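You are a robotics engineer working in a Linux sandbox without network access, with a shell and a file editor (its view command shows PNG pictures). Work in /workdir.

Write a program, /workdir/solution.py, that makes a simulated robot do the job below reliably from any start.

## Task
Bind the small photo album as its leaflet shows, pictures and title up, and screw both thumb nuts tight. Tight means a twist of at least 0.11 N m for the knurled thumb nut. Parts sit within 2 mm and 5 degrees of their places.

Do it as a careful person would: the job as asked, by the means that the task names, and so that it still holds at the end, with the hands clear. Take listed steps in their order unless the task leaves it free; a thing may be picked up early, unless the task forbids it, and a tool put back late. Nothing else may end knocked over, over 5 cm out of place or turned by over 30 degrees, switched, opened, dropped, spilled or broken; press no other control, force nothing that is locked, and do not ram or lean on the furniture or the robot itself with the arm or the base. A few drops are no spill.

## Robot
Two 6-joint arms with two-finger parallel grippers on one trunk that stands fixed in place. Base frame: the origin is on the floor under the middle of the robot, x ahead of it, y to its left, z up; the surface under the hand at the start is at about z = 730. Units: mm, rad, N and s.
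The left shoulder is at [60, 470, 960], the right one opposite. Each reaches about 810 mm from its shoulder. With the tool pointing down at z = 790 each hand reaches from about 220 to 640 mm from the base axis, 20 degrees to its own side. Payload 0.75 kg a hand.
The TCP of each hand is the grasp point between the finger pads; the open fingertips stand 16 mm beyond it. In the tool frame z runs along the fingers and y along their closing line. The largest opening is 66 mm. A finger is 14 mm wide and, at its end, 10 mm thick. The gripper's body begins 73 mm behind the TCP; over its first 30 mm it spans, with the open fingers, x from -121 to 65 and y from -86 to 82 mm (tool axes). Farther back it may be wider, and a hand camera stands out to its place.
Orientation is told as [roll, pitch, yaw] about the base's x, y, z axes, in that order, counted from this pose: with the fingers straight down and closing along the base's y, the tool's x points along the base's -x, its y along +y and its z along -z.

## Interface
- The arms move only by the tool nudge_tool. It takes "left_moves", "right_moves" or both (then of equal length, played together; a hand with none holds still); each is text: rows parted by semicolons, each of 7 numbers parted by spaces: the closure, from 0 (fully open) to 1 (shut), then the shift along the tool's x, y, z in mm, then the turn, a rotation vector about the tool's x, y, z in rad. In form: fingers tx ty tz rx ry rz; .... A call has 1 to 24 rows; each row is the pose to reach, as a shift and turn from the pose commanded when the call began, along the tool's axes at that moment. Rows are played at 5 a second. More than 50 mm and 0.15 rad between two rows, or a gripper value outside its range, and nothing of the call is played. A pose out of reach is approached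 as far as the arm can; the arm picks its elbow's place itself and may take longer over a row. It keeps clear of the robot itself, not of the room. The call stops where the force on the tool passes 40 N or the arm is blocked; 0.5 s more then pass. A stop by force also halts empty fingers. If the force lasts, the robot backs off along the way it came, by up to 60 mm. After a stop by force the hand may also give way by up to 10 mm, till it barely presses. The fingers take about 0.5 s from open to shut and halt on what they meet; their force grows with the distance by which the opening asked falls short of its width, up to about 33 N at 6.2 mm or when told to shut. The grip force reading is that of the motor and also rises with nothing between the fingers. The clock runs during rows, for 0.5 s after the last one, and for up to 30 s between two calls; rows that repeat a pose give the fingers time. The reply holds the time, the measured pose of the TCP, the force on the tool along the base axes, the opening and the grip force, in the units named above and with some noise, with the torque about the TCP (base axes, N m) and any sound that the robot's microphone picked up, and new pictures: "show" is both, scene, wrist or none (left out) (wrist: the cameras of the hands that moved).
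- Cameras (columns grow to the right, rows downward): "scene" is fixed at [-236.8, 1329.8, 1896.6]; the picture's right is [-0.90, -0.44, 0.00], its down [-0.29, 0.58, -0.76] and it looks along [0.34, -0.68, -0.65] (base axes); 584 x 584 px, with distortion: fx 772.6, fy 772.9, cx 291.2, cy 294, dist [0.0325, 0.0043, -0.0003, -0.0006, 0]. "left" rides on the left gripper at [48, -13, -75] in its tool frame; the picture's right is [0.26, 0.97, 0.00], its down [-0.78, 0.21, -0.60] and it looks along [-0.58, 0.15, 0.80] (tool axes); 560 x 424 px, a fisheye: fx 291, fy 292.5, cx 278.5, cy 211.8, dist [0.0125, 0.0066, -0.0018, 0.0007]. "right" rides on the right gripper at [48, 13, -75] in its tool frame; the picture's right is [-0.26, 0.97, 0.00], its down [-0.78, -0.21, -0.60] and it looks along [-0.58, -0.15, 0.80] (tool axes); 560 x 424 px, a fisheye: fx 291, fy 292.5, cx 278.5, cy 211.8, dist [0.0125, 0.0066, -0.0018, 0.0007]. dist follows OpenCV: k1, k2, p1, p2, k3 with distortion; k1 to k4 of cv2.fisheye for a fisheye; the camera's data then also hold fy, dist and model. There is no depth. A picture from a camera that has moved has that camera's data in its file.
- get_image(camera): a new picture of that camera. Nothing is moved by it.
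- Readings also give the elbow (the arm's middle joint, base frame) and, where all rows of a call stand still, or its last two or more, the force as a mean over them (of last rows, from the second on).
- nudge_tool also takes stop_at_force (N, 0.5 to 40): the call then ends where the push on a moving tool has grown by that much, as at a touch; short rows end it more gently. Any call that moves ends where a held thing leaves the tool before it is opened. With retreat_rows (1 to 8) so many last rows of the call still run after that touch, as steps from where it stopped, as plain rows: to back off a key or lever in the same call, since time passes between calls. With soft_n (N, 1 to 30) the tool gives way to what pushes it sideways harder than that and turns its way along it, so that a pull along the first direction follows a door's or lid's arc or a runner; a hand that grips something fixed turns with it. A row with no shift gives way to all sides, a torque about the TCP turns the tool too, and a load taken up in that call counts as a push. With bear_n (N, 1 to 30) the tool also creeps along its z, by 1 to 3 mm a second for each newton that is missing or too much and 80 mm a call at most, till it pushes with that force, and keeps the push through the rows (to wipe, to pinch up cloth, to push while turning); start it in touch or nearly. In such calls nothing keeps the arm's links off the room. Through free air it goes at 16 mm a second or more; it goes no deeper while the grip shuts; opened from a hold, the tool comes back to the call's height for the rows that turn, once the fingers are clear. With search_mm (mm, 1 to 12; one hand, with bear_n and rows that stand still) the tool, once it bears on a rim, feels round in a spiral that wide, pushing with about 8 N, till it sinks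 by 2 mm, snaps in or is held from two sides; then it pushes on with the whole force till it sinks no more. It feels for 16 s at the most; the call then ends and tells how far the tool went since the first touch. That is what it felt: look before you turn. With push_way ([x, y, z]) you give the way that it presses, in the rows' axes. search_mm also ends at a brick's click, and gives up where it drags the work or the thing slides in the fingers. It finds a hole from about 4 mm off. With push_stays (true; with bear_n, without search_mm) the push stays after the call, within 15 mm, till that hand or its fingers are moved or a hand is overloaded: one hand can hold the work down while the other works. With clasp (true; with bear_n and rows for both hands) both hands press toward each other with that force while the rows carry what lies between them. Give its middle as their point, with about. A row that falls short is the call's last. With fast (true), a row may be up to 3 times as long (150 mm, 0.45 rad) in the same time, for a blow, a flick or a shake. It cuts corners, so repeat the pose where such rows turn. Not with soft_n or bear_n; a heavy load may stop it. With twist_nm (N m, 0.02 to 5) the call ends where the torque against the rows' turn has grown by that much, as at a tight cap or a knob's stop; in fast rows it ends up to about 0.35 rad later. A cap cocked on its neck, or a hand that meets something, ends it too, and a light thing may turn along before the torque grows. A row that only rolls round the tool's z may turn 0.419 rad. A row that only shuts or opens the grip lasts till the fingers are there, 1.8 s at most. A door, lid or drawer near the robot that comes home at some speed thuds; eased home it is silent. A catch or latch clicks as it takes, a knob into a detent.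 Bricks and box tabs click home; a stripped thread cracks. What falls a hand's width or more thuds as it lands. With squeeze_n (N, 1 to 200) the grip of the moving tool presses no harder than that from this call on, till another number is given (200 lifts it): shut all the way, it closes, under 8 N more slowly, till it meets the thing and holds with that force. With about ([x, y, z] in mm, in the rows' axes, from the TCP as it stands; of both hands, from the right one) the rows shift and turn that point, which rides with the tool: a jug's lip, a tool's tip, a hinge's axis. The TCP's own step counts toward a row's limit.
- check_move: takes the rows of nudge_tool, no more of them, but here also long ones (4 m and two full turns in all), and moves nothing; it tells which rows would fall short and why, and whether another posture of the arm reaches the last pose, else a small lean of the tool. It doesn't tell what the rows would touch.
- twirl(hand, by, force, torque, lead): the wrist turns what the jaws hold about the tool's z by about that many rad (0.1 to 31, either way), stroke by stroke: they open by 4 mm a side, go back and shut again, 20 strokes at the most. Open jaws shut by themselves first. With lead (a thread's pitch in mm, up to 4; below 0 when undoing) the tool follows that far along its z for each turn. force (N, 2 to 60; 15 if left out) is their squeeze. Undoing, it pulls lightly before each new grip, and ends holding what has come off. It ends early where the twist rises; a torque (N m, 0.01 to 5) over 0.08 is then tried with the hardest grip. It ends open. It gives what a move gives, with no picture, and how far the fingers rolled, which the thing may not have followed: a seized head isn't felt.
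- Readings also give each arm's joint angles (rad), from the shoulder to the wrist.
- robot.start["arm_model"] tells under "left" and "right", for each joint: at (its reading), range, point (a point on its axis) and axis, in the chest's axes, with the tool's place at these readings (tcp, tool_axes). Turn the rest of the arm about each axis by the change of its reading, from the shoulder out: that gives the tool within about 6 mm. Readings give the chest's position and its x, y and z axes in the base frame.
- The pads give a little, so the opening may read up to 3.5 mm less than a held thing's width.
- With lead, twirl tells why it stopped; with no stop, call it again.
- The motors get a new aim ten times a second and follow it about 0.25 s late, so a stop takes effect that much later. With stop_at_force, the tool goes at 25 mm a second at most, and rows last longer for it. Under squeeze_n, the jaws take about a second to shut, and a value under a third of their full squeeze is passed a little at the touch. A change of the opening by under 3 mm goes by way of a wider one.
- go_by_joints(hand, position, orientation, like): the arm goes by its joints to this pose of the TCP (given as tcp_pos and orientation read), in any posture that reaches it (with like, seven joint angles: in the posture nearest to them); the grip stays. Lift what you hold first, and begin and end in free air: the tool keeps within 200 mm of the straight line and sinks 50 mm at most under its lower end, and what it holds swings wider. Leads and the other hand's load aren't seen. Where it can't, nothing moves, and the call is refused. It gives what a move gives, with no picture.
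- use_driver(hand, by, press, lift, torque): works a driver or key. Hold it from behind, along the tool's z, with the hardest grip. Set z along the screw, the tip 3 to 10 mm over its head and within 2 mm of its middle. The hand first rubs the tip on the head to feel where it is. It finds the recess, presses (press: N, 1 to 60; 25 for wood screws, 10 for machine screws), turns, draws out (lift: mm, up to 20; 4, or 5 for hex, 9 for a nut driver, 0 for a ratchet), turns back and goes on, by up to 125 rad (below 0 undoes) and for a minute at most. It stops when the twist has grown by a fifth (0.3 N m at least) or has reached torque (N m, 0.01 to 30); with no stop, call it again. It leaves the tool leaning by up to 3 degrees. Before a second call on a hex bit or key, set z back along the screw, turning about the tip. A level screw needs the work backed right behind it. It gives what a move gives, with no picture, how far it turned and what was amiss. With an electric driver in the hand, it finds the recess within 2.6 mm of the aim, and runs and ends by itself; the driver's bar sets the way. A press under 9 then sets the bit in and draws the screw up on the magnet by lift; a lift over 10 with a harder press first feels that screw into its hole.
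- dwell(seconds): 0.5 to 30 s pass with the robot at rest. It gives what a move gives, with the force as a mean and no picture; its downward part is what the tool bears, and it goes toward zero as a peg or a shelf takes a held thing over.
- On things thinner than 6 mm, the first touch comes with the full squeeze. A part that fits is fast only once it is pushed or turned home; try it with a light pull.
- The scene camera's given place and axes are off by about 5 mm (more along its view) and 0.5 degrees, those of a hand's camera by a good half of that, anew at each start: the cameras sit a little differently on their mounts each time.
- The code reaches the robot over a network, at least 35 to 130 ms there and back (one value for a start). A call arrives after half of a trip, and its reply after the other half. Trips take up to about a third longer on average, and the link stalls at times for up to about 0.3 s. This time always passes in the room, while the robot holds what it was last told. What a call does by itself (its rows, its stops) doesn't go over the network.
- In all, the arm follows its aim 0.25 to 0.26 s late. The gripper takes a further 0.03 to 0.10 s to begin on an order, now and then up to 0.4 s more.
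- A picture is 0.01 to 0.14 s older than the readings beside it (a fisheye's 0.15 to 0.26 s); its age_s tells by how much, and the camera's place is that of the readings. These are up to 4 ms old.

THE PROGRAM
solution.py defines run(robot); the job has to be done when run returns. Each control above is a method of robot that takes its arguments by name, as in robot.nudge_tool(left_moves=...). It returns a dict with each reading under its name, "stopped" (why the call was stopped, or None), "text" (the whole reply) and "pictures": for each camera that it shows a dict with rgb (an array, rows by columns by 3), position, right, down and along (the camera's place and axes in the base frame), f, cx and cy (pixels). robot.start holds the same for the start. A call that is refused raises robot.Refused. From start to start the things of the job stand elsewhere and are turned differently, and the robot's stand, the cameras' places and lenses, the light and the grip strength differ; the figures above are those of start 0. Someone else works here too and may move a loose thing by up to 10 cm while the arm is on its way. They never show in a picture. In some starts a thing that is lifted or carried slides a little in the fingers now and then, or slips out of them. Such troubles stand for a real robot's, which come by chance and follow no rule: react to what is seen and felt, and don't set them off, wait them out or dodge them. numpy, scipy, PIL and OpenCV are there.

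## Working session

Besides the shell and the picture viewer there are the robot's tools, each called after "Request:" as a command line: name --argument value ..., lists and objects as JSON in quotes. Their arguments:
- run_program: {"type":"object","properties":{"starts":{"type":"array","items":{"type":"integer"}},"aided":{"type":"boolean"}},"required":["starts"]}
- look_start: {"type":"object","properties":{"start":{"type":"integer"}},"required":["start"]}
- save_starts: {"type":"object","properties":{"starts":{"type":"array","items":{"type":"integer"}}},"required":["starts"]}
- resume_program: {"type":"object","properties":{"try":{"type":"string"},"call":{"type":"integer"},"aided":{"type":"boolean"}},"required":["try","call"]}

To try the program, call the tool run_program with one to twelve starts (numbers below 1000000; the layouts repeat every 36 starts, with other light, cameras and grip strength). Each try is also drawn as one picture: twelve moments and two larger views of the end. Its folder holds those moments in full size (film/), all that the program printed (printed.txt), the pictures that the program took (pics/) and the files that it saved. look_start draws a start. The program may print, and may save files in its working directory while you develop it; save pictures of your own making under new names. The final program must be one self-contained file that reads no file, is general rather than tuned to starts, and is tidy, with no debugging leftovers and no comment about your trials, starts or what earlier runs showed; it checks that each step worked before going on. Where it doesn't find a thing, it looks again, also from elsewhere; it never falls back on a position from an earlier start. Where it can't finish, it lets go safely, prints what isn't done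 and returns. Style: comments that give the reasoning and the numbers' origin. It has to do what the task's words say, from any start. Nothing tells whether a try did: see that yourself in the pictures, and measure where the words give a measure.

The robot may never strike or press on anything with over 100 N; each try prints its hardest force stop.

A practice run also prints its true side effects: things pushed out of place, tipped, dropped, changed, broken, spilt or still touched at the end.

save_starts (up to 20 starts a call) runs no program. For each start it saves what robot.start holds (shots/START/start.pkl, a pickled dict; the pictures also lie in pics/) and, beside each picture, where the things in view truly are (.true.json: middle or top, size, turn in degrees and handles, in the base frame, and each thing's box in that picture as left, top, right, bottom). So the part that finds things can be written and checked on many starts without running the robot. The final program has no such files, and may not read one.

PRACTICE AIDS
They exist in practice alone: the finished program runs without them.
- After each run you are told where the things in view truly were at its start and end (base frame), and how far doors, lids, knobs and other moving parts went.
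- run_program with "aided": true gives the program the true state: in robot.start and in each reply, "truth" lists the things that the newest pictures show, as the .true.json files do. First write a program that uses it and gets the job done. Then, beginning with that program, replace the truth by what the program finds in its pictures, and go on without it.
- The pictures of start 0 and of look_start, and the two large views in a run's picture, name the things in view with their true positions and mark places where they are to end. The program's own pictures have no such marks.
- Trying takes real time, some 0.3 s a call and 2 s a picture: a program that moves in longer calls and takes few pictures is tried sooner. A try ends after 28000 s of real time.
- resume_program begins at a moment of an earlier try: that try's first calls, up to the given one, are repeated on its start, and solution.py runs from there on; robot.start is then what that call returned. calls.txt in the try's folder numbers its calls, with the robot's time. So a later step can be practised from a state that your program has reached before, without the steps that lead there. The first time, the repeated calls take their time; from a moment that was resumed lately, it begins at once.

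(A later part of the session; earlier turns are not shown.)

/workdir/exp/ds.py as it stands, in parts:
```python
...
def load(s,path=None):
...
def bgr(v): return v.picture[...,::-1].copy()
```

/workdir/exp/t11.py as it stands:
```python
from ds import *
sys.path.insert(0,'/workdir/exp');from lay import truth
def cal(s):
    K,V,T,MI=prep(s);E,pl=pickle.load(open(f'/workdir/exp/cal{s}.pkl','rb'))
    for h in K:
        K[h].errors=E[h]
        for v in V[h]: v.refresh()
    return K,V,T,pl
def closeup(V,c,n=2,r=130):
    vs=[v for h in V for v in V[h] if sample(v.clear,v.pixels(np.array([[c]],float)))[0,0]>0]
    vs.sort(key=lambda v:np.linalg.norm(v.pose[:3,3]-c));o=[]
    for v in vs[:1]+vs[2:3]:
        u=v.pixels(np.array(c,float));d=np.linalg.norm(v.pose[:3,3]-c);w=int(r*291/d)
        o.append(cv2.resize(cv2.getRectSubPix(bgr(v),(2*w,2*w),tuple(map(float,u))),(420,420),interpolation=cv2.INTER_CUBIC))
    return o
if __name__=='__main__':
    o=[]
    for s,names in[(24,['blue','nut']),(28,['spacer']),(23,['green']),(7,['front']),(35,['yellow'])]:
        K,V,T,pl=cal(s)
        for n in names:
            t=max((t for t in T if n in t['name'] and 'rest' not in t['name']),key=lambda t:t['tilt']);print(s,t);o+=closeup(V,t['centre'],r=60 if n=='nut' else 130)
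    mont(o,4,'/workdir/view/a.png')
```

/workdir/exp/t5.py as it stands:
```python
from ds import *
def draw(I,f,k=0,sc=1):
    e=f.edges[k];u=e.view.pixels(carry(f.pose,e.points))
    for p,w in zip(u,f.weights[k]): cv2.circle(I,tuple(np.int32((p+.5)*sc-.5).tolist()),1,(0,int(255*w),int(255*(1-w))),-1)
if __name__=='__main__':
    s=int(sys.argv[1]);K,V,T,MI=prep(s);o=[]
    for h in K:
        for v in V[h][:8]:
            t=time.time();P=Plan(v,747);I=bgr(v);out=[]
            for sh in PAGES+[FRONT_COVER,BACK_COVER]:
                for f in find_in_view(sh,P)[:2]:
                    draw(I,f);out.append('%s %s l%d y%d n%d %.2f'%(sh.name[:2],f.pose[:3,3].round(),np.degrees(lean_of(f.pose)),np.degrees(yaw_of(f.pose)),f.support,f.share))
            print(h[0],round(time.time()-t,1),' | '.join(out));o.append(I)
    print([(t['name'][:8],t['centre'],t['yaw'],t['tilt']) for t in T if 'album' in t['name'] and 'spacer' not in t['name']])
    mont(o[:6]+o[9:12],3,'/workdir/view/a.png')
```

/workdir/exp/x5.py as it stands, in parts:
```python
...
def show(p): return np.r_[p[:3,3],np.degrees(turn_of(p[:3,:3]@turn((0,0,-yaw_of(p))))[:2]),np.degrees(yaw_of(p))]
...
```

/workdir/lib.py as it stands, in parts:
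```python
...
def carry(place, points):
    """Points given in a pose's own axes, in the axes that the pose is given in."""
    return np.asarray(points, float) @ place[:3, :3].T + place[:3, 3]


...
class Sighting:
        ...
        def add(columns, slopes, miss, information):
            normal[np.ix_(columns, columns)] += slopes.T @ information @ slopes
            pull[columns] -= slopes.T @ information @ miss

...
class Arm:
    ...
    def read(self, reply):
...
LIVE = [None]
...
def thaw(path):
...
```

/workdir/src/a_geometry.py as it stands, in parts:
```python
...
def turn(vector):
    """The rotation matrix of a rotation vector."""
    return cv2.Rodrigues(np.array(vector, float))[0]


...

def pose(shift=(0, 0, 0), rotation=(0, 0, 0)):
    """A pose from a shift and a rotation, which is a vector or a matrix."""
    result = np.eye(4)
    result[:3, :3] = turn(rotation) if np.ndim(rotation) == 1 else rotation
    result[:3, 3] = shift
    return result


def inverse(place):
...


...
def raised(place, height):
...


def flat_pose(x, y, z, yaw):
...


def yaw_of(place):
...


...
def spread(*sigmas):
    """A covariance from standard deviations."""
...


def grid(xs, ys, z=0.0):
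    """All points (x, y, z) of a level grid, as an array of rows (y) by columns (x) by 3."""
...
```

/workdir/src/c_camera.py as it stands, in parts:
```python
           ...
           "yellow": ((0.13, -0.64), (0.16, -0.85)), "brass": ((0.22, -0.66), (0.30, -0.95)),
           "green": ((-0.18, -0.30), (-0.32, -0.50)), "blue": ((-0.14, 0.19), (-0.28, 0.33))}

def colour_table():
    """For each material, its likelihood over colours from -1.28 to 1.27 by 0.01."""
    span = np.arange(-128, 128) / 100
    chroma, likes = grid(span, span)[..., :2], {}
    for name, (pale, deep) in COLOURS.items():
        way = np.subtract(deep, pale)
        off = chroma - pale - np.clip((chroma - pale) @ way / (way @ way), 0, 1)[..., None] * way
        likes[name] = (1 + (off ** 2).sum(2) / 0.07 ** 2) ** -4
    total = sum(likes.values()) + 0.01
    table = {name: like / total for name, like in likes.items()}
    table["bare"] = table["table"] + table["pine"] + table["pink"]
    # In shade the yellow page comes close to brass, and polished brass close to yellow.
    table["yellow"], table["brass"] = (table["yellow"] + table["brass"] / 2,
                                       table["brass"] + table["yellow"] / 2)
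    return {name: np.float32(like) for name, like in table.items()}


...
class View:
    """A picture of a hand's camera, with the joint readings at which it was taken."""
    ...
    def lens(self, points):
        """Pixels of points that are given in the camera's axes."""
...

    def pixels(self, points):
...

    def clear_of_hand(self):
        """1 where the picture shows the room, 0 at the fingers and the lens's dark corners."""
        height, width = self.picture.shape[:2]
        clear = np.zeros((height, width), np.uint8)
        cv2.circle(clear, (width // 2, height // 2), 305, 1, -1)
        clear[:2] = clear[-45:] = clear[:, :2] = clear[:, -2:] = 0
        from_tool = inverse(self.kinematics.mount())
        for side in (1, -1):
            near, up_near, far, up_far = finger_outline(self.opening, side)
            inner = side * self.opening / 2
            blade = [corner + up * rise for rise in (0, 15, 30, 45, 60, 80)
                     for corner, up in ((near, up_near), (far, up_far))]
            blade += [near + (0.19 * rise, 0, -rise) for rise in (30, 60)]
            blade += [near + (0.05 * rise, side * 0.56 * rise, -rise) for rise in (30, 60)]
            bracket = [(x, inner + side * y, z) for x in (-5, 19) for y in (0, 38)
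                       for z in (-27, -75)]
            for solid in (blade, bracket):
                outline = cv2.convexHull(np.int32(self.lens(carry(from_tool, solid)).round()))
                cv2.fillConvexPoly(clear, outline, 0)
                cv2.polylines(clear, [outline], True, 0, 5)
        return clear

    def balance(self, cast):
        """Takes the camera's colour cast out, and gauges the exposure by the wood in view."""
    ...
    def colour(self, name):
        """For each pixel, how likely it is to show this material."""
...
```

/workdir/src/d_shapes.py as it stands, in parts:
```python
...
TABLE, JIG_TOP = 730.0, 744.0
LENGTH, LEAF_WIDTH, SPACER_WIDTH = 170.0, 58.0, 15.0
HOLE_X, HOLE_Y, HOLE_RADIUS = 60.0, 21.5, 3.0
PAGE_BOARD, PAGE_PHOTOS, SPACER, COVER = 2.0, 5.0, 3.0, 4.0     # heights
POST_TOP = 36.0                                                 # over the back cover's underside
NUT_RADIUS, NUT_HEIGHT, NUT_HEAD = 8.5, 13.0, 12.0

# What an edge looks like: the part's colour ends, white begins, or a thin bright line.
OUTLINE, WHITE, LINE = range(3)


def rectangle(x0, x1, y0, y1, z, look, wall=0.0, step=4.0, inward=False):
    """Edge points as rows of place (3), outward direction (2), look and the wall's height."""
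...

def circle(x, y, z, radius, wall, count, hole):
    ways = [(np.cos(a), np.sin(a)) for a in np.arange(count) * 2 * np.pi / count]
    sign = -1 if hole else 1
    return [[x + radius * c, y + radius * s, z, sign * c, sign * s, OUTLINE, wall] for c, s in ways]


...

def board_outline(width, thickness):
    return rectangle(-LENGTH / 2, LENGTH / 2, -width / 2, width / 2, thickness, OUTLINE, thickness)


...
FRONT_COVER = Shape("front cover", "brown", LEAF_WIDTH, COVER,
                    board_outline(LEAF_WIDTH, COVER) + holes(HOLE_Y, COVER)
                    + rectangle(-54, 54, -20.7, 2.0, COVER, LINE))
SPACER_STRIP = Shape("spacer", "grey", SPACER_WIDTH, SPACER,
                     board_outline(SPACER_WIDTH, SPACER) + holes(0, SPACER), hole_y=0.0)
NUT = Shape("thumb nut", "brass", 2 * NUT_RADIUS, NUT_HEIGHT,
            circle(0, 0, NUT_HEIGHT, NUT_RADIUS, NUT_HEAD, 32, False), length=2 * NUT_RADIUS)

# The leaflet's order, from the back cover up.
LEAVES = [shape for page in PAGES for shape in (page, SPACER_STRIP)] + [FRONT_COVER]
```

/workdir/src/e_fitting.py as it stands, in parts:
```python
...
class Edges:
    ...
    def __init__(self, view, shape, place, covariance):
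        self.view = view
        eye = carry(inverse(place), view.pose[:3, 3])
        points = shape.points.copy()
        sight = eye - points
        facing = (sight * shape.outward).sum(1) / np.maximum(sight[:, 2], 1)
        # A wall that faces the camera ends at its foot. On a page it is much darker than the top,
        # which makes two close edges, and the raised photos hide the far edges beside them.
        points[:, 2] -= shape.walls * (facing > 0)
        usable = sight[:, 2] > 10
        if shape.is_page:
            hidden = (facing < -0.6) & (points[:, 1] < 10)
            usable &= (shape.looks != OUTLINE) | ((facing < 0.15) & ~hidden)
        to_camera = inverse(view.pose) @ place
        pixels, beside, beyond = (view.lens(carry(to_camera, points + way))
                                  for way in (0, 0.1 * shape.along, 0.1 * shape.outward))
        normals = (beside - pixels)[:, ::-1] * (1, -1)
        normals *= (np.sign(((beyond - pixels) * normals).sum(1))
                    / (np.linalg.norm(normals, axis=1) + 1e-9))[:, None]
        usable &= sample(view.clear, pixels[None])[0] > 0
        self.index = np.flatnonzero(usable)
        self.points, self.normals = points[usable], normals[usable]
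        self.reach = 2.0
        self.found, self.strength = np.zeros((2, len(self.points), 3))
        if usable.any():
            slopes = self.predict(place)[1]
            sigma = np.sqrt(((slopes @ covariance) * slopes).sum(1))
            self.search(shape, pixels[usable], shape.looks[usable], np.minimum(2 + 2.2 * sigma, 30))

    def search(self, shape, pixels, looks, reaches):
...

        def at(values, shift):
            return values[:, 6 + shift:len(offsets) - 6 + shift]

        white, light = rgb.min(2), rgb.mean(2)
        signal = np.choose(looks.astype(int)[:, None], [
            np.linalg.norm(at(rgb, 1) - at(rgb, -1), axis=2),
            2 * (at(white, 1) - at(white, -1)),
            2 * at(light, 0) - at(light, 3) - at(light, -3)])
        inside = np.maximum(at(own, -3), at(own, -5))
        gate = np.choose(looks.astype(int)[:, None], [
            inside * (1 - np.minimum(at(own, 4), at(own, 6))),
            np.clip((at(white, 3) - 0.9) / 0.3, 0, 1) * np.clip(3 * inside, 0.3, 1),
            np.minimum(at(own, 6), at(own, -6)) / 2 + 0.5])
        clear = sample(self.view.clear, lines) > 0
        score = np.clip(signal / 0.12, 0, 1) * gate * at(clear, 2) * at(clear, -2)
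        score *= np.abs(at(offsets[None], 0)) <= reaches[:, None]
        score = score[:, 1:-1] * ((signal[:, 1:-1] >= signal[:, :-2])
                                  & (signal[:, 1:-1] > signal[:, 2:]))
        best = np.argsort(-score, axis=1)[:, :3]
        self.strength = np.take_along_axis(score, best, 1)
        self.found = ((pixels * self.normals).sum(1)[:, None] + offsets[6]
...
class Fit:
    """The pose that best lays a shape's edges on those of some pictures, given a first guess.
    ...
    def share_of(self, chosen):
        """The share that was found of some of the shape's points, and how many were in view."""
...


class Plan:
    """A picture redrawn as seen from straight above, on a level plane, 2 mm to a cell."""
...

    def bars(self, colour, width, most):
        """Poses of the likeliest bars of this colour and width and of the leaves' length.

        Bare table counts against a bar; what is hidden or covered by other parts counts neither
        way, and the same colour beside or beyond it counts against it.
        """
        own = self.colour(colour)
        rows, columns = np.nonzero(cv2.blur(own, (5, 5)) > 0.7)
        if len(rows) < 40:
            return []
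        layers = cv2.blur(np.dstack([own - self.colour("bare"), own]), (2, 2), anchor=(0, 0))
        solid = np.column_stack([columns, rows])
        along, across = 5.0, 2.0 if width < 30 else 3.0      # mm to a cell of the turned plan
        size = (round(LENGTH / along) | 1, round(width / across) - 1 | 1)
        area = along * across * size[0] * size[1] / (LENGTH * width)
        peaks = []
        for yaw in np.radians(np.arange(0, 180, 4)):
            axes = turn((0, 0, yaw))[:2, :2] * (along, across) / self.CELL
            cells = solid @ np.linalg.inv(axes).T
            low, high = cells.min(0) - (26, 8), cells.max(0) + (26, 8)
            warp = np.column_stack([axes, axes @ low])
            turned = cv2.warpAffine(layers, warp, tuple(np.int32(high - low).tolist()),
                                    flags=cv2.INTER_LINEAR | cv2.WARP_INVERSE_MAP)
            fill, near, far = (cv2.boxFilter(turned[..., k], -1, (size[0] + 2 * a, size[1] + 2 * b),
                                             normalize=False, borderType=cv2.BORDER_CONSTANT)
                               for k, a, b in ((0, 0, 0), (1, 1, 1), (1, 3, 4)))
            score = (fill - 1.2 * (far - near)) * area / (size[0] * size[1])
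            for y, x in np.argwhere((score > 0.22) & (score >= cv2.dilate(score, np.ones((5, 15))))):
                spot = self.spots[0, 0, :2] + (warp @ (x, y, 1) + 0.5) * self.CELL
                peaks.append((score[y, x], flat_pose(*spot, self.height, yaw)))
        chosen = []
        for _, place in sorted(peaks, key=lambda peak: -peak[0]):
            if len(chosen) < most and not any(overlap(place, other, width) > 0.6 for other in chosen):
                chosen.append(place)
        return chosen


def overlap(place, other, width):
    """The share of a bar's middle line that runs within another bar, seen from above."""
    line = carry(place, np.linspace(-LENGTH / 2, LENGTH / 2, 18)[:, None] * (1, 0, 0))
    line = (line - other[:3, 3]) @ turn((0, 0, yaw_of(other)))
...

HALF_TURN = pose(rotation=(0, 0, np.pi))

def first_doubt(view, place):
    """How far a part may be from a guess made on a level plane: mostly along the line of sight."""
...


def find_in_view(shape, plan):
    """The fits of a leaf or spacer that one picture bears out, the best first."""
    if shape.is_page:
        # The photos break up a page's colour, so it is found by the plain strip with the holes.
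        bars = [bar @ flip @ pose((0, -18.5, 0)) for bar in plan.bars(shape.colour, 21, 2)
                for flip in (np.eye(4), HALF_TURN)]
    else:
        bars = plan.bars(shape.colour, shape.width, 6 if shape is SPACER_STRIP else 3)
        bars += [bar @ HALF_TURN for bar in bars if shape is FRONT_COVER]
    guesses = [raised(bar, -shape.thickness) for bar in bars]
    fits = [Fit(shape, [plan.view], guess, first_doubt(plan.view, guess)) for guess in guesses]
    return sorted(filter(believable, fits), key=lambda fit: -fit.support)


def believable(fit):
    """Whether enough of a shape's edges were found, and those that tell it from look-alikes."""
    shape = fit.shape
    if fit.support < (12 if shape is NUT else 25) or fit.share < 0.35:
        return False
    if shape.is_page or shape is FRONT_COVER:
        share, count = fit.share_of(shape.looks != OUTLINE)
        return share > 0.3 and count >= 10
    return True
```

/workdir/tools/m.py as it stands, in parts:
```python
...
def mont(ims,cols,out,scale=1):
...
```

View /workdir/view/a.png

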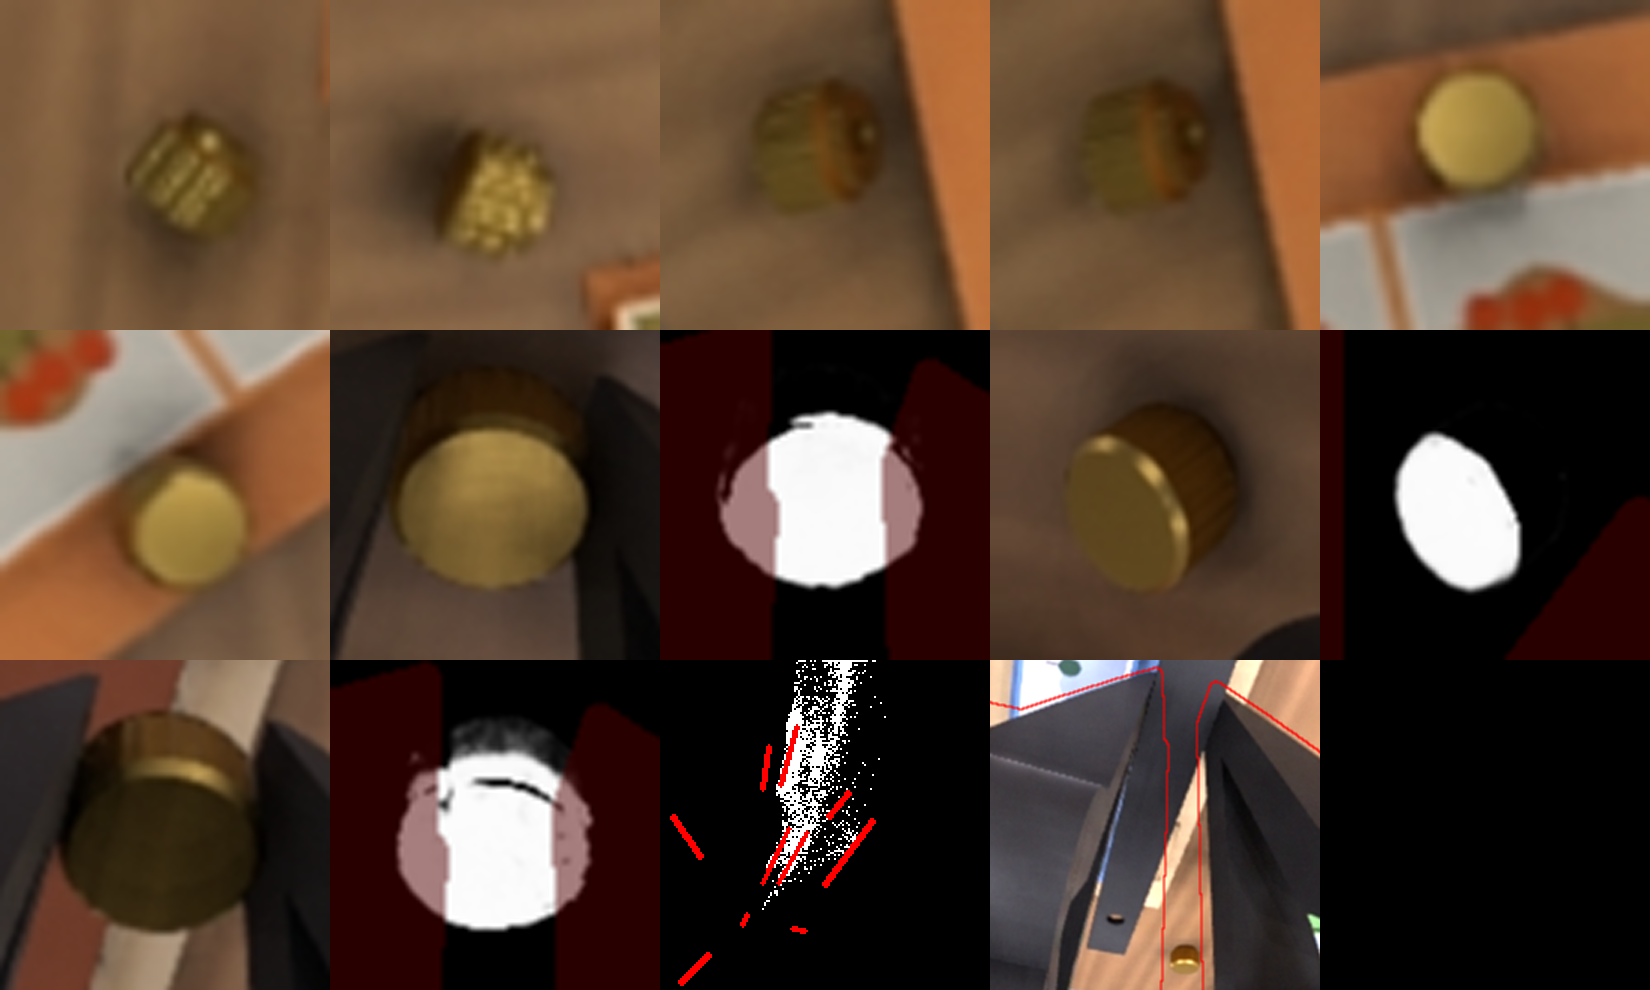

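```bash
cd /workdir && python - <<'E'
import re
p='src/c_camera.py';s=open(p).read()
old=s[s.index("            blade = [corner + up * rise"):s.index("        return clear\n")]
new='''            blade = [corner + up * rise for rise in (0, 15, 30, 45, 60, 80)
                     for corner, up in ((near, up_near), (far, up_far))]
            blade += [near + (0.05 * rise, side * 0.56 * rise, -rise) for rise in (30, 60)]
            bracket = [(x, inner + side * y, z) for x in (-5, 19) for y in (12, 38)
                       for z in (-27, -60)]
            for solid in (blade, bracket):
                outline = cv2.convexHull(np.int32(self.lens(carry(from_tool, solid)).round()))
                cv2.fillConvexPoly(clear, outline, 0)
                cv2.polylines(clear, [outline], True, 0, 3)
'''
open(p,'w').write(s.replace(old,new))
E
cd exp && cat > t14.py <<'E'
from t11 import *
def ov(v):
    I=np.uint8(255*(bgr(v)/255.)**.55);I[cv2.morphologyEx(v.clear,cv2.MORPH_GRADIENT,np.ones((2,2)))>0]=(0,0,255);return I[100:]
K,V,T,pl=cal(24);o=[]
for h in V:
    seen=set()
    for v in V[h][::-1]:
        k=round(v.opening/8)
        if k not in seen: seen.add(k);o.append(ov(v))
LIVE[0]=type('X',(),{})();LIVE[0].offline=True
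A,pl,T,P,S=thaw('/workdir/runs/009_start0/state.pkl');a=A['left']
def mk(f,op):
    d=json.load(open(f[:-4]+'.json'));d['rgb']=cv2.imread(f)[...,::-1].copy()
    v=View(a.kinematics,d,a.joints,op);v.balance(a.cast);return v
o+=[ov(mk('/workdir/runs/010_start0/pics/116_left.png',13.5)),ov(mk('/workdir/runs/010_start0/pics/075_left.png',56.5)),ov(mk('/workdir/runs/015_start0/pics/081_left.png',15.5))]
mont(o,3,'/workdir/view/a.png')
E
python t14.py; grep -h "closed" ../runs/010_start0/printed.txt | cut -c1-30
```

```text
  closed 57.0 [-0.22  0.83 -2.
  closed 13.9 [-1.09 -1.34  0.
  closed 56.7 [ 0.    0.13 -1.
  closed 13.9 [ 0.04  3.58 -3.
  closed 56.7 [ 0.64 -0.21  1.
```

View /workdir/view/a.png

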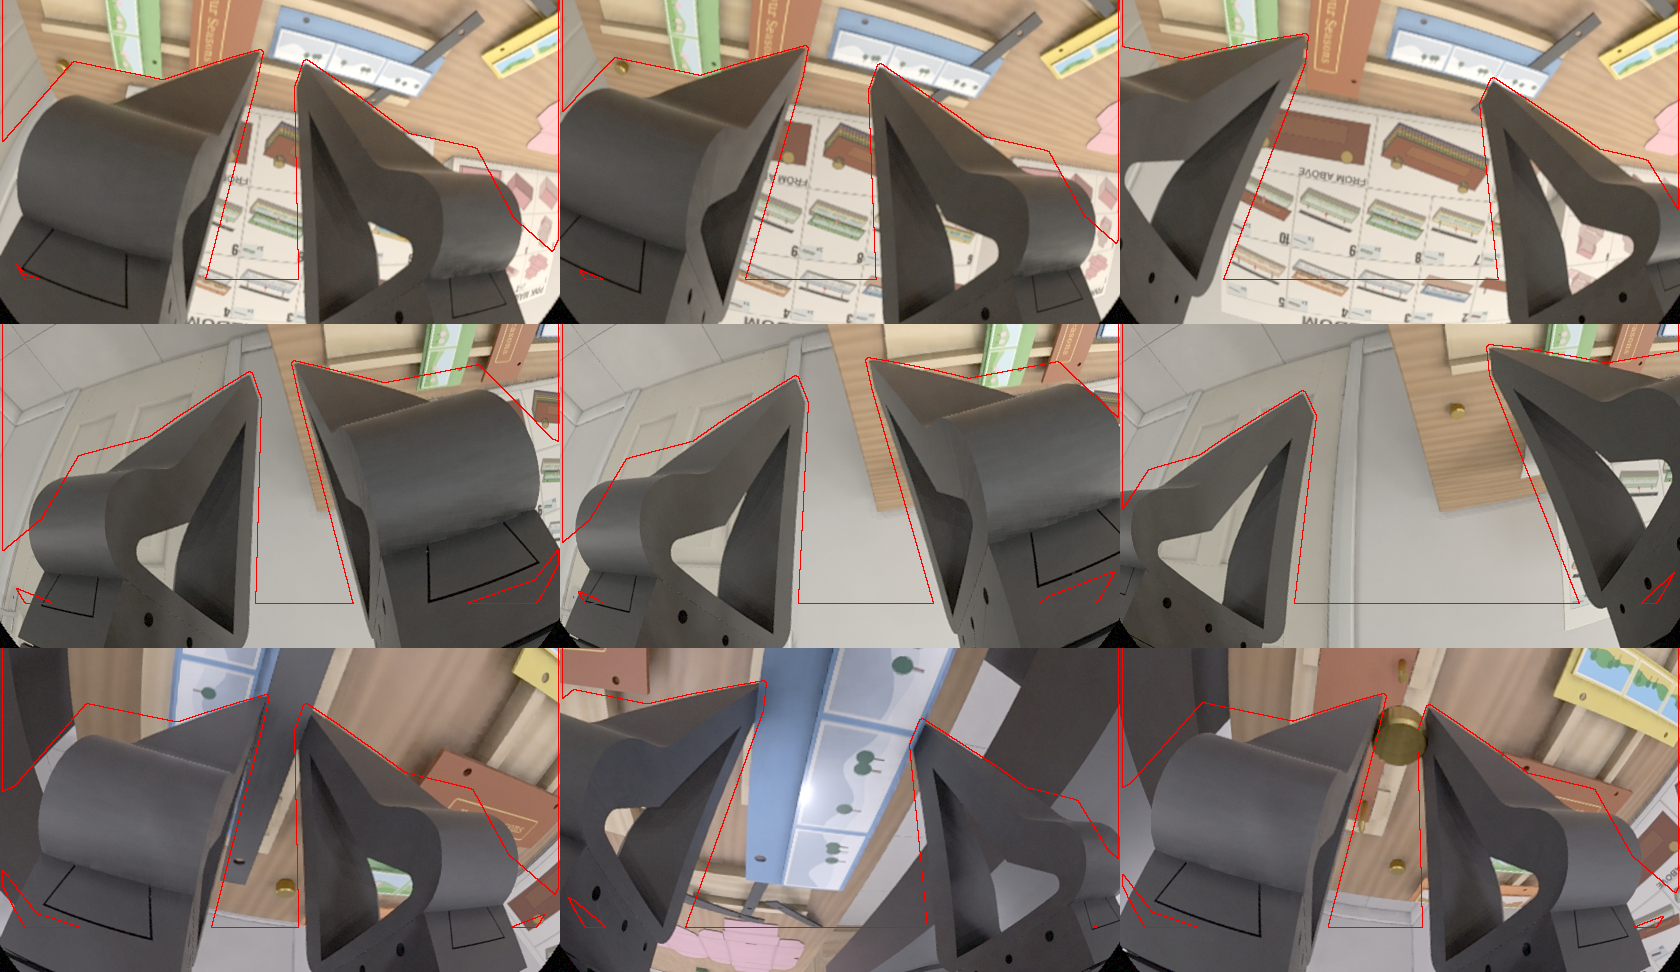

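```bash
cd /workdir && python - <<'E'
p='src/c_camera.py';s=open(p).read()
s=s.replace('''for y in (12, 38)
                       for z in (-27, -60)]''','''for y in (12, 46)
                       for z in (-27, -70)]''')
s=s.replace('''           "green": ((-0.18, -0.30), (-0.32, -0.50)), "blue": ((-0.14, 0.19), (-0.28, 0.33))}''',
'''           "green": ((-0.18, -0.30), (-0.32, -0.50)), "blue": ((-0.14, 0.19), (-0.28, 0.33)),
           "knurl": ((0.40, -0.86), (0.52, -1.28))}      # brass that mirrors the table''')
s=s.replace('''                                       table["brass"] + table["yellow"] / 2)''','''                                       table["brass"] + table["knurl"] + table["yellow"] / 2)''')
open(p,'w').write(s)

p='src/a_geometry.py';s=open(p).read()
s=s.replace('''def pose(shift''','''def unit(vector):
    return vector / np.linalg.norm(vector, axis=-1, keepdims=True)


def pose(shift''')
open(p,'w').write(s)

p='src/d_shapes.py';s=open(p).read()
s=s.replace('''NUT_RADIUS, NUT_HEIGHT, NUT_HEAD = 8.5, 13.0, 12.0

# What an edge looks like: the part's colour ends, white begins, or a thin bright line.
OUTLINE, WHITE, LINE = range(3)
''','''NUT_WIDTH, NUT_HEIGHT, NUT_HEAD = 17.0, 13.0, 8.5               # the head's middle is that high
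NUT_RIMS = ((7.6, 13.0), (8.5, 12.1), (8.5, 4.5), (5.5, 0.0))   # radius and height

# What an edge looks like: a step where the part's colour ends, the start of a white border, a
# thin bright line, or the mere end of a colour.
OUTLINE, WHITE, LINE, HUE = range(4)
''')
old=s[s.index('def circle('):s.index('def board_outline')]
new='''def ring(count):
    """Level directions, evenly spaced."""
    angles = np.arange(count) * 2 * np.pi / count
    return np.column_stack([np.cos(angles), np.sin(angles), np.zeros(count)])


def holes(y, thickness):
    return [[x + HOLE_RADIUS * c, y + HOLE_RADIUS * s, thickness, -c, -s, OUTLINE, thickness]
            for x in (-HOLE_X, HOLE_X) for c, s, _ in ring(10)]


def patch(length, width, z=0.0, step=4.0, middle=(0, 0)):
    """Points that cover a level rectangle."""
    spans = [at + np.linspace(-size / 2, size / 2, int(size / step) + 2)
             for at, size in zip(middle, (length, width))]
    return grid(*spans, z).reshape(-1, 3)


class Shape:
    """What is known of a kind of flat part: its size, its colour and the edges that show."""

    def __init__(self, name, colour, width, thickness, edges, hole_y=HOLE_Y, length=LENGTH):
        self.name, self.colour, self.hole_y = name, colour, hole_y
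        self.length, self.width, self.thickness = length, width, thickness
        self.is_page = name.endswith("page")
        self.height = PAGE_PHOTOS if self.is_page else thickness
        edges = np.array(edges, float)
        self.points, self.looks, self.walls = edges[:, :3], edges[:, 5], edges[:, 6]
        self.outward = np.column_stack([edges[:, 3:5], np.zeros(len(edges))])

    def edges_from(self, eye):
        """The edge points for an eye, their outward and lengthwise directions, and which show."""
        points = self.points.copy()
        sight = eye - points
        facing = (sight * self.outward).sum(1) / np.maximum(sight[:, 2], 1)
        # A wall that faces the camera ends at its foot. On a page it is much darker than the top,
        # which makes two close edges, and the raised photos hide the far edges beside them.
        points[:, 2] -= self.walls * (facing > 0)
        usable = sight[:, 2] > 10
        if self.is_page:
            hidden = (facing < -0.6) & (points[:, 1] < 10)
            usable &= (self.looks != OUTLINE) | ((facing < 0.15) & ~hidden)
        return points, self.outward, np.cross((0, 0, 1), self.outward), usable

    def top(self, step=4.0, margin=0.0):
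        """Points that cover the part's upper side, or reach over it by a margin."""
        points = patch(self.length + 2 * margin, self.width + 2 * margin, self.thickness, step)
        points[(points[:, 1] < 8.5) & self.is_page, 2] = PAGE_PHOTOS
        return points


class Nut(Shape):
    """A thumb nut is round and may lie any way up, so its edges are those of its silhouette."""

    RIMS = np.vstack([ring(48) * radius + (0, 0, height) for radius, height in NUT_RIMS])

    def __init__(self):
        super().__init__("thumb nut", "brass", NUT_WIDTH, NUT_HEIGHT,
                         [[0, 0, 0, 0, 0, HUE, 0]] * 32, length=NUT_WIDTH)

    def edges_from(self, eye):
        sight = unit(np.array([0, 0, NUT_HEAD]) - eye)
        outward = ring(len(self.looks)) @ np.linalg.svd(sight[None])[2][::-1]
        rays = self.RIMS - eye
        points = self.RIMS[np.argmax(rays @ outward.T / (rays @ sight)[:, None], 0)]
        return points, outward, np.cross(sight, outward), np.ones(len(points), bool)

    def top(self, step=4.0, margin=0.0):
        layers = np.vstack([patch(*[NUT_WIDTH + 2 * margin] * 2, z, step)
                            for z in np.linspace(4, NUT_HEIGHT, int(9 / step) + 2)])
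        return layers[np.hypot(*layers[:, :2].T) <= NUT_WIDTH / 2 + margin]


'''
s=s.replace(old,new)
old=s[s.index('NUT = Shape('):s.index('\n# The leaflet')]
s=s.replace(old,'NUT = Nut()\n')
s+='''
# The wooden fixtures, as level patches: length, width, height above the table and middle.
REST_WIDTH, REST_LENGTHS = 92.0, (430.0, 156.0)
JIG = [(210, 92, 14, (0, 0))] + [piece for a in (-1, 1) for piece in (
    (35, 10, 19, (a * 62.5, 34.5)), (35, 10, 19, (a * 62.5, -34.5)),    # blocks beside the cover
    (10, 40, 19, (a * 90, 0)), (24, 26, 16, (a * 117, 0)),              # end block and bracket
    (5, 5, JIG_TOP - TABLE + POST_TOP, (a * HOLE_X, HOLE_Y)))]


def rest_patches(length):
    """A rest is a board with a rail along each side."""
    return [(length, REST_WIDTH, 6, (0, 0)), (length, 12, 16, (0, 40)), (length, 12, 16, (0, -40))]
'''
open(p,'w').write(s)

p='src/e_fitting.py';s=open(p).read()
old=s[s.index("        eye = carry(inverse(place), view.pose[:3, 3])\n        points = shape"):s.index("        to_camera = inverse(view.pose) @ place\n        pixels, beside")]
s=s.replace(old,"        points, outward, along, usable = shape.edges_from(carry(inverse(place), view.pose[:3, 3]))\n")
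s=s.replace("for way in (0, 0.1 * shape.along, 0.1 * shape.outward))","for way in (0, 0.1 * along, 0.1 * outward))")
s=s.replace('''            2 * at(light, 0) - at(light, 3) - at(light, -3)])''','''            2 * at(light, 0) - at(light, 3) - at(light, -3),
            (at(own, -2) - at(own, 2)) / 3])''')
s=s.replace('''        gate = np.choose(looks.astype(int)[:, None], [
            inside * (1 - np.minimum(at(own, 4), at(own, 6))),
''','''        ends = inside * (1 - np.minimum(at(own, 4), at(own, 6)))
        gate = np.choose(looks.astype(int)[:, None], [
            ends,
''')
s=s.replace('''            np.minimum(at(own, 6), at(own, -6)) / 2 + 0.5])''','''            np.minimum(at(own, 6), at(own, -6)) / 2 + 0.5,
            ends])''')
old=s[s.index("    def bars("):s.index("HALF_TURN = ")]
new='''    def bars(self, colour, width, most):
        """Poses of the likeliest bars of this colour and width and of the leaves' length.

        Bare table counts against a bar; what is hidden or covered by other parts counts neither
        way, and the same colour beside or beyond it counts against it.
        """
        own = self.colour(colour)
        layers = np.dstack([own - self.colour("bare"), own])
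        steps = (5.0, 2.0 if width < 30 else 3.0)
        size = (round(LENGTH / steps[0]) | 1, round(width / steps[1]) - 1 | 1)
        peaks = []
        for turned, place_of in turned_maps(layers, cv2.blur(own, (5, 5)) > 0.7, self.spots, steps,
                                            (26, 8), 4):
            fill, near, far = (box_sum(turned[..., k], (size[0] + 2 * a, size[1] + 2 * b))
                               for k, a, b in ((0, 0, 0), (1, 1, 1), (1, 3, 4)))
            score = (fill - 1.2 * (far - near)) * steps[0] * steps[1] / (LENGTH * width)
            tops = (score > 0.22) & (score >= cv2.dilate(score, np.ones((5, 15))))
            peaks += [(score[y, x], place_of(x, y)) for y, x in np.argwhere(tops)]
        chosen = []
        for _, bar in sorted(peaks, key=lambda peak: -peak[0]):
            if len(chosen) < most and not any(overlap(bar, other, width) > 0.6 for other in chosen):
                chosen.append(bar)
        return chosen

    def dots(self, colour):
        """Poses of the spots of this colour that are about as large as a thumb nut."""
        own = self.colour(colour)
        score = cv2.GaussianBlur(own, (0, 0), 2) - cv2.blur(own, (19, 19))
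        tops = (score > 0.5) & (score >= cv2.dilate(score, np.ones((11, 11))))
        return [pose(spot) for spot in self.spots[tops][:6]]


def box_sum(image, size):
    return cv2.boxFilter(image, -1, size, normalize=False, borderType=cv2.BORDER_CONSTANT)


def turned_maps(image, marked, spots, steps, margin, degrees):
    """The marked part of a map, redrawn at each yaw with cells of the given two sizes in mm.

    With each drawing comes a function that tells the pose of one of its cells.
    """
    marks = np.argwhere(marked)[:, ::-1]
    if len(marks) < 40:
        return
    cell = spots[0, 1, 0] - spots[0, 0, 0]
    image = cv2.blur(image, (2, 2), anchor=(0, 0))
    for yaw in np.radians(np.arange(0, 180, degrees)):
        axes = turn((0, 0, yaw))[:2, :2] * steps / cell
        cells = marks @ np.linalg.inv(axes).T
        low, high = cells.min(0) - margin, cells.max(0) + margin
        warp = np.column_stack([axes, axes @ low])

        def place_of(x, y, warp=warp, yaw=yaw):
            return flat_pose(*(spots[0, 0] + np.r_[warp @ (x, y, 1) + 0.5, 0] * cell), yaw)

        yield cv2.warpAffine(image, warp, tuple(np.int32(high - low).tolist()),
                             flags=cv2.INTER_LINEAR | cv2.WARP_INVERSE_MAP), place_of


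def overlap(place, other, width):
    """The share of a bar's middle line that runs within another bar, seen from above."""
    line = carry(place, np.linspace(-LENGTH / 2, LENGTH / 2, 18)[:, None] * (1, 0, 0))
    line = (line - other[:3, 3]) @ turn((0, 0, yaw_of(other)))
    return np.mean((abs(line[:, 0]) < LENGTH / 2 + 30) & (abs(line[:, 1]) < 0.6 * width))


'''
s=s.replace(old,new)
old=s[s.index("def find_in_view("):]
new='''def find_in_view(shape, plan):
    """The fits of a kind of part that one picture bears out, the best first."""
    if shape is NUT:
        marks = [raised(dot, NUT_HEIGHT - NUT_HEAD) for dot in plan.dots(shape.colour)]
    elif shape.is_page:
        # The photos break up a page's colour, so it is found by the plain strip with the holes.
        marks = [bar @ flip @ pose((0, -18.5, 0)) for bar in plan.bars(shape.colour, 21, 2)
                 for flip in (np.eye(4), HALF_TURN)]
    else:
        marks = plan.bars(shape.colour, shape.width, 6 if shape is SPACER_STRIP else 3)
        marks += [bar @ HALF_TURN for bar in marks if shape is FRONT_COVER]
    guesses = [raised(mark, -shape.thickness) for mark in marks]
    fits = [Fit(shape, [plan.view], guess, first_doubt(plan.view, guess)) for guess in guesses]
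    return sorted(filter(believable, fits), key=lambda fit: -fit.support)


def believable(fit):
    """Whether enough of a shape's edges were found, and those that tell it from look-alikes."""
    shape = fit.shape
    if fit.support < (8 if shape is NUT else 25) or fit.share < 0.35:
        return False
    if shape.is_page or shape is FRONT_COVER:
        share, count = fit.share_of(shape.looks != OUTLINE)
        return share > 0.3 and count >= 10
    return True


def fit_nut(views, guess):
    """Tries a nut upright, on its side and on its head; upright wins unless it fits worse."""
    middle = carry(guess, (0, 0, NUT_HEAD))
    ways = [(0, 0), (0, np.pi)] + [(yaw, np.pi / 2) for yaw in np.arange(8) * np.pi / 4]
    fits = [Fit(NUT, views, flat_pose(*middle, yaw) @ pose(rotation=(0, tip, 0))
                @ pose((0, 0, -NUT_HEAD)), spread(4, 4, 4, 0.12, 0.12, 0.01)) for yaw, tip in ways]
    return max(fits, key=lambda fit: fit.support * (1.1 if fit is fits[0] else 1))
'''
s=s.replace(old,new)
open(p,'w').write(s)
E
cd exp && cat > t15.py <<'E'
from t11 import *
from t5 import draw
o=[]
for s in (24,27,25,2,10,23):
    K,V,T,pl=cal(s);vs=[v for h in V for v in V[h][:9]];t0=time.time()
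    C=[f for v in vs for f in find_in_view(NUT,Plan(v,745))]
    print(s,'%.1fs'%(time.time()-t0),[(t['centre'],t['tilt']) for t in T if 'nut' in t['name']])
    print('   ',' '.join('%s%.2f'%(carry(f.pose,(0,0,6.5)).round(),f.share) for f in C))
    for t in [t for t in T if 'nut' in t['name']]:
        c=[f for f in C if np.linalg.norm(f.pose[:2,3]-t['centre'][:2])<20]
        if not c: continue
        c.sort(key=lambda f:np.linalg.norm(f.edges[0].view.pose[:3,3]-t['centre']));w=[f.edges[0].view for f in c[:4]]
        f=fit_nut(w,c[0].pose);print('     ->',carry(f.pose,(0,0,6.5)),f.pose[:3,2],'%.2f'%f.share,len(w))
        I=cv2.resize(bgr(w[0]),None,fx=6,fy=6,interpolation=cv2.INTER_CUBIC);draw(I,f,0,6);u=w[0].pixels(carry(f.pose,(0,0,6.5)))*6;o.append(cv2.getRectSubPix(I,(260,260),tuple(map(float,u))))
mont(o,6,'/workdir/view/a.png')
E
python t15.py
```

```text
24 1.6s [([631.0, -107.0, 737.0], 0), ([299.0, -127.0, 738.0], 87)]
    [709. 651. 741.]0.55 [480. 386. 737.]0.46 [368. 479. 741.]0.42 [353. 439. 741.]0.41 [483. 386. 743.]0.49 [807. 700. 747.]0.69 [463. 443. 728.]0.39 [799. 695. 746.]0.55 [477. 381. 743.]0.57 [451. 390. 747.]0.36 [ 301. -137.  729.]0.75 [ 305. -135.  726.]0.84 [ 646. -111.  729.]0.80 [ 301. -138.  751.]0.36 [ 637. -107.  734.]0.94 [ 305. -127.  728.]0.81 [ 646. -105.  729.]0.79 [ 637. -107.  735.]0.95 [ 302. -129.  726.]0.80 [ 643. -108.  731.]0.83 [ 305. -132.  726.]0.78 [ 303. -129.  732.]0.77 [ 628. -106.  744.]0.89 [ 640. -106.  733.]0.96
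     -> [ 637.82 -106.59  734.06] [-0.1  0.   1. ] 0.93 4
     -> [ 303.38 -129.25  733.42] [0.17 0.26 0.95] 0.76 4
27 1.2s [([395.0, -264.0, 738.0], 87), ([265.0, -78.0, 737.0], 0)]
    [265. -66. 739.]0.49 [260. -47. 766.]0.91 [ 392. -262.  738.]0.55 [262. -76. 740.]0.95 [ 392. -264.  735.]0.75 [ 392. -264.  732.]0.70 [ 392. -264.  729.]0.78 [262. -79. 738.]0.96 [ 398. -270.  723.]0.72 [265. -81. 743.]0.82 [262. -78. 739.]0.96 [ 395. -273.  726.]0.79 [263. -79. 738.]0.96 [ 394. -271.  726.]0.82 [ 393. -270.  726.]0.86
     -> [ 392.55 -264.05  735.11] [-0.09 -0.16  0.98] 0.71 4
     -> [262.18 -78.83 735.7 ] [-0.    0.03  1.  ] 0.90 4
25 1.2s [([354.0, -109.0, 747.0], 18), ([392.0, -166.0, 737.0], 0)]
    [ 391. -165.  732.]0.85 [ 351. -125.  725.]0.69 [752.  81. 721.]0.45 [ 391. -163.  741.]0.76 [ 392. -161.  743.]0.97 [351. -97. 733.]0.89 [ 391. -165.  745.]0.75 [ 390. -161.  738.]0.93 [ 356. -103.  738.]0.78 [ 352. -104.  743.]0.95 [ 391. -160.  740.]0.89 [ 359. -109.  727.]0.88 [ 391. -161.  736.]0.94 [ 352. -105.  745.]0.90 [ 391. -161.  741.]0.97
     -> [ 352.43 -103.99  746.48] [-0.08 -0.01  1.  ] 0.74 4
     -> [ 391.11 -160.96  735.72] [0.01 0.04 1.  ] 0.89 4
2 1.2s [([356.0, -131.0, 747.0], 15), ([225.0, -114.0, 737.0], 0)]
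    [ 225. -109.  745.]0.94 [ 360. -134.  740.]0.77 [ 225. -126.  754.]0.38 [ 354. -123.  731.]0.76 [ 224. -114.  739.]0.96 [ 365. -128.  723.]0.61 [ 228. -114.  744.]0.95 [ 355. -130.  730.]0.93 [ 224. -114.  735.]0.96 [ 362. -139.  723.]0.54 [ 225. -114.  736.]0.92 [ 358. -136.  722.]0.91
     -> [ 355.17 -130.2   740.5 ] [-0.15 -0.1   0.98] 0.62 4
     -> [ 224.16 -113.85  735.91] [0.05 0.02 1.  ] 0.93 4
10 1.5s [([406.0, -25.0, 737.0], 0), ([269.0, -46.0, 737.0], 0)]
    [403. -33. 730.]0.93 [404. -42. 726.]0.79 [267. -48. 737.]0.94 [404. -31. 731.]0.94 [267. -50. 735.]0.95 [405. -29. 733.]0.94 [265. -51. 739.]0.72 [401. -32. 742.]0.74 [469.  45. 742.]0.41 [519.  51. 744.]0.73 [403. -28. 737.]0.93 [453.  82. 746.]0.62 [476.   4. 756.]0.58 [402. -28. 737.]0.76 [453.  89. 740.]0.75 [519.  66. 743.]0.37 [465.  30. 746.]0.36 [458.  56. 751.]0.36 [509.  43. 749.]0.36 [266. -49. 736.]0.91 [267. -49. 738.]0.96 [403. -26. 733.]0.88 [441. 121. 741.]0.62 [469.  37. 747.]0.45 [ 717. -155.  743.]0.35 [267. -48. 740.]0.98 [404. -27. 734.]0.83 [453.  82. 746.]0.58 [484.   8. 743.]0.57 [266. -49. 739.]0.95 [483.   7. 741.]0.84 [403. -27. 728.]0.45 [481.  11. 745.]0.60 [ 747. -158.  734.]0.43 [472. 115. 732.]0.36
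     -> [402.62 -27.86 737.33] [-0.01  0.05  1.  ] 0.75 4
     -> [266.55 -49.1  737.59] [0.02 0.05 1.  ] 0.83 4
23 1.1s [([461.0, -140.0, 737.0], 0), ([398.0, -259.0, 747.0], 9)]
    [ 457. -103.  762.]0.71 [ 463. -142.  731.]0.89 [ 401. -275.  730.]0.51 [ 406. -256.  731.]0.70 [ 462. -136.  731.]0.71 [ 399. -258.  739.]0.71 [ 461. -138.  739.]0.95 [ 399. -259.  742.]0.73 [ 462. -135.  728.]0.72 [ 463. -138.  733.]0.92 [ 402. -261.  739.]0.71 [ 458. -138.  746.]0.76 [ 797. -134.  748.]0.66 [ 463. -139.  732.]0.95 [ 407. -270.  730.]0.78 [ 402. -265.  733.]0.78 [ 459. -138.  741.]0.86 [ 400. -263.  735.]0.77
     -> [ 460.95 -137.99  736.3 ] [-0.   -0.07  1.  ] 0.77 4
     -> [ 399.   -258.92  742.67] [-0.01  0.15  0.99] 0.67 4
```

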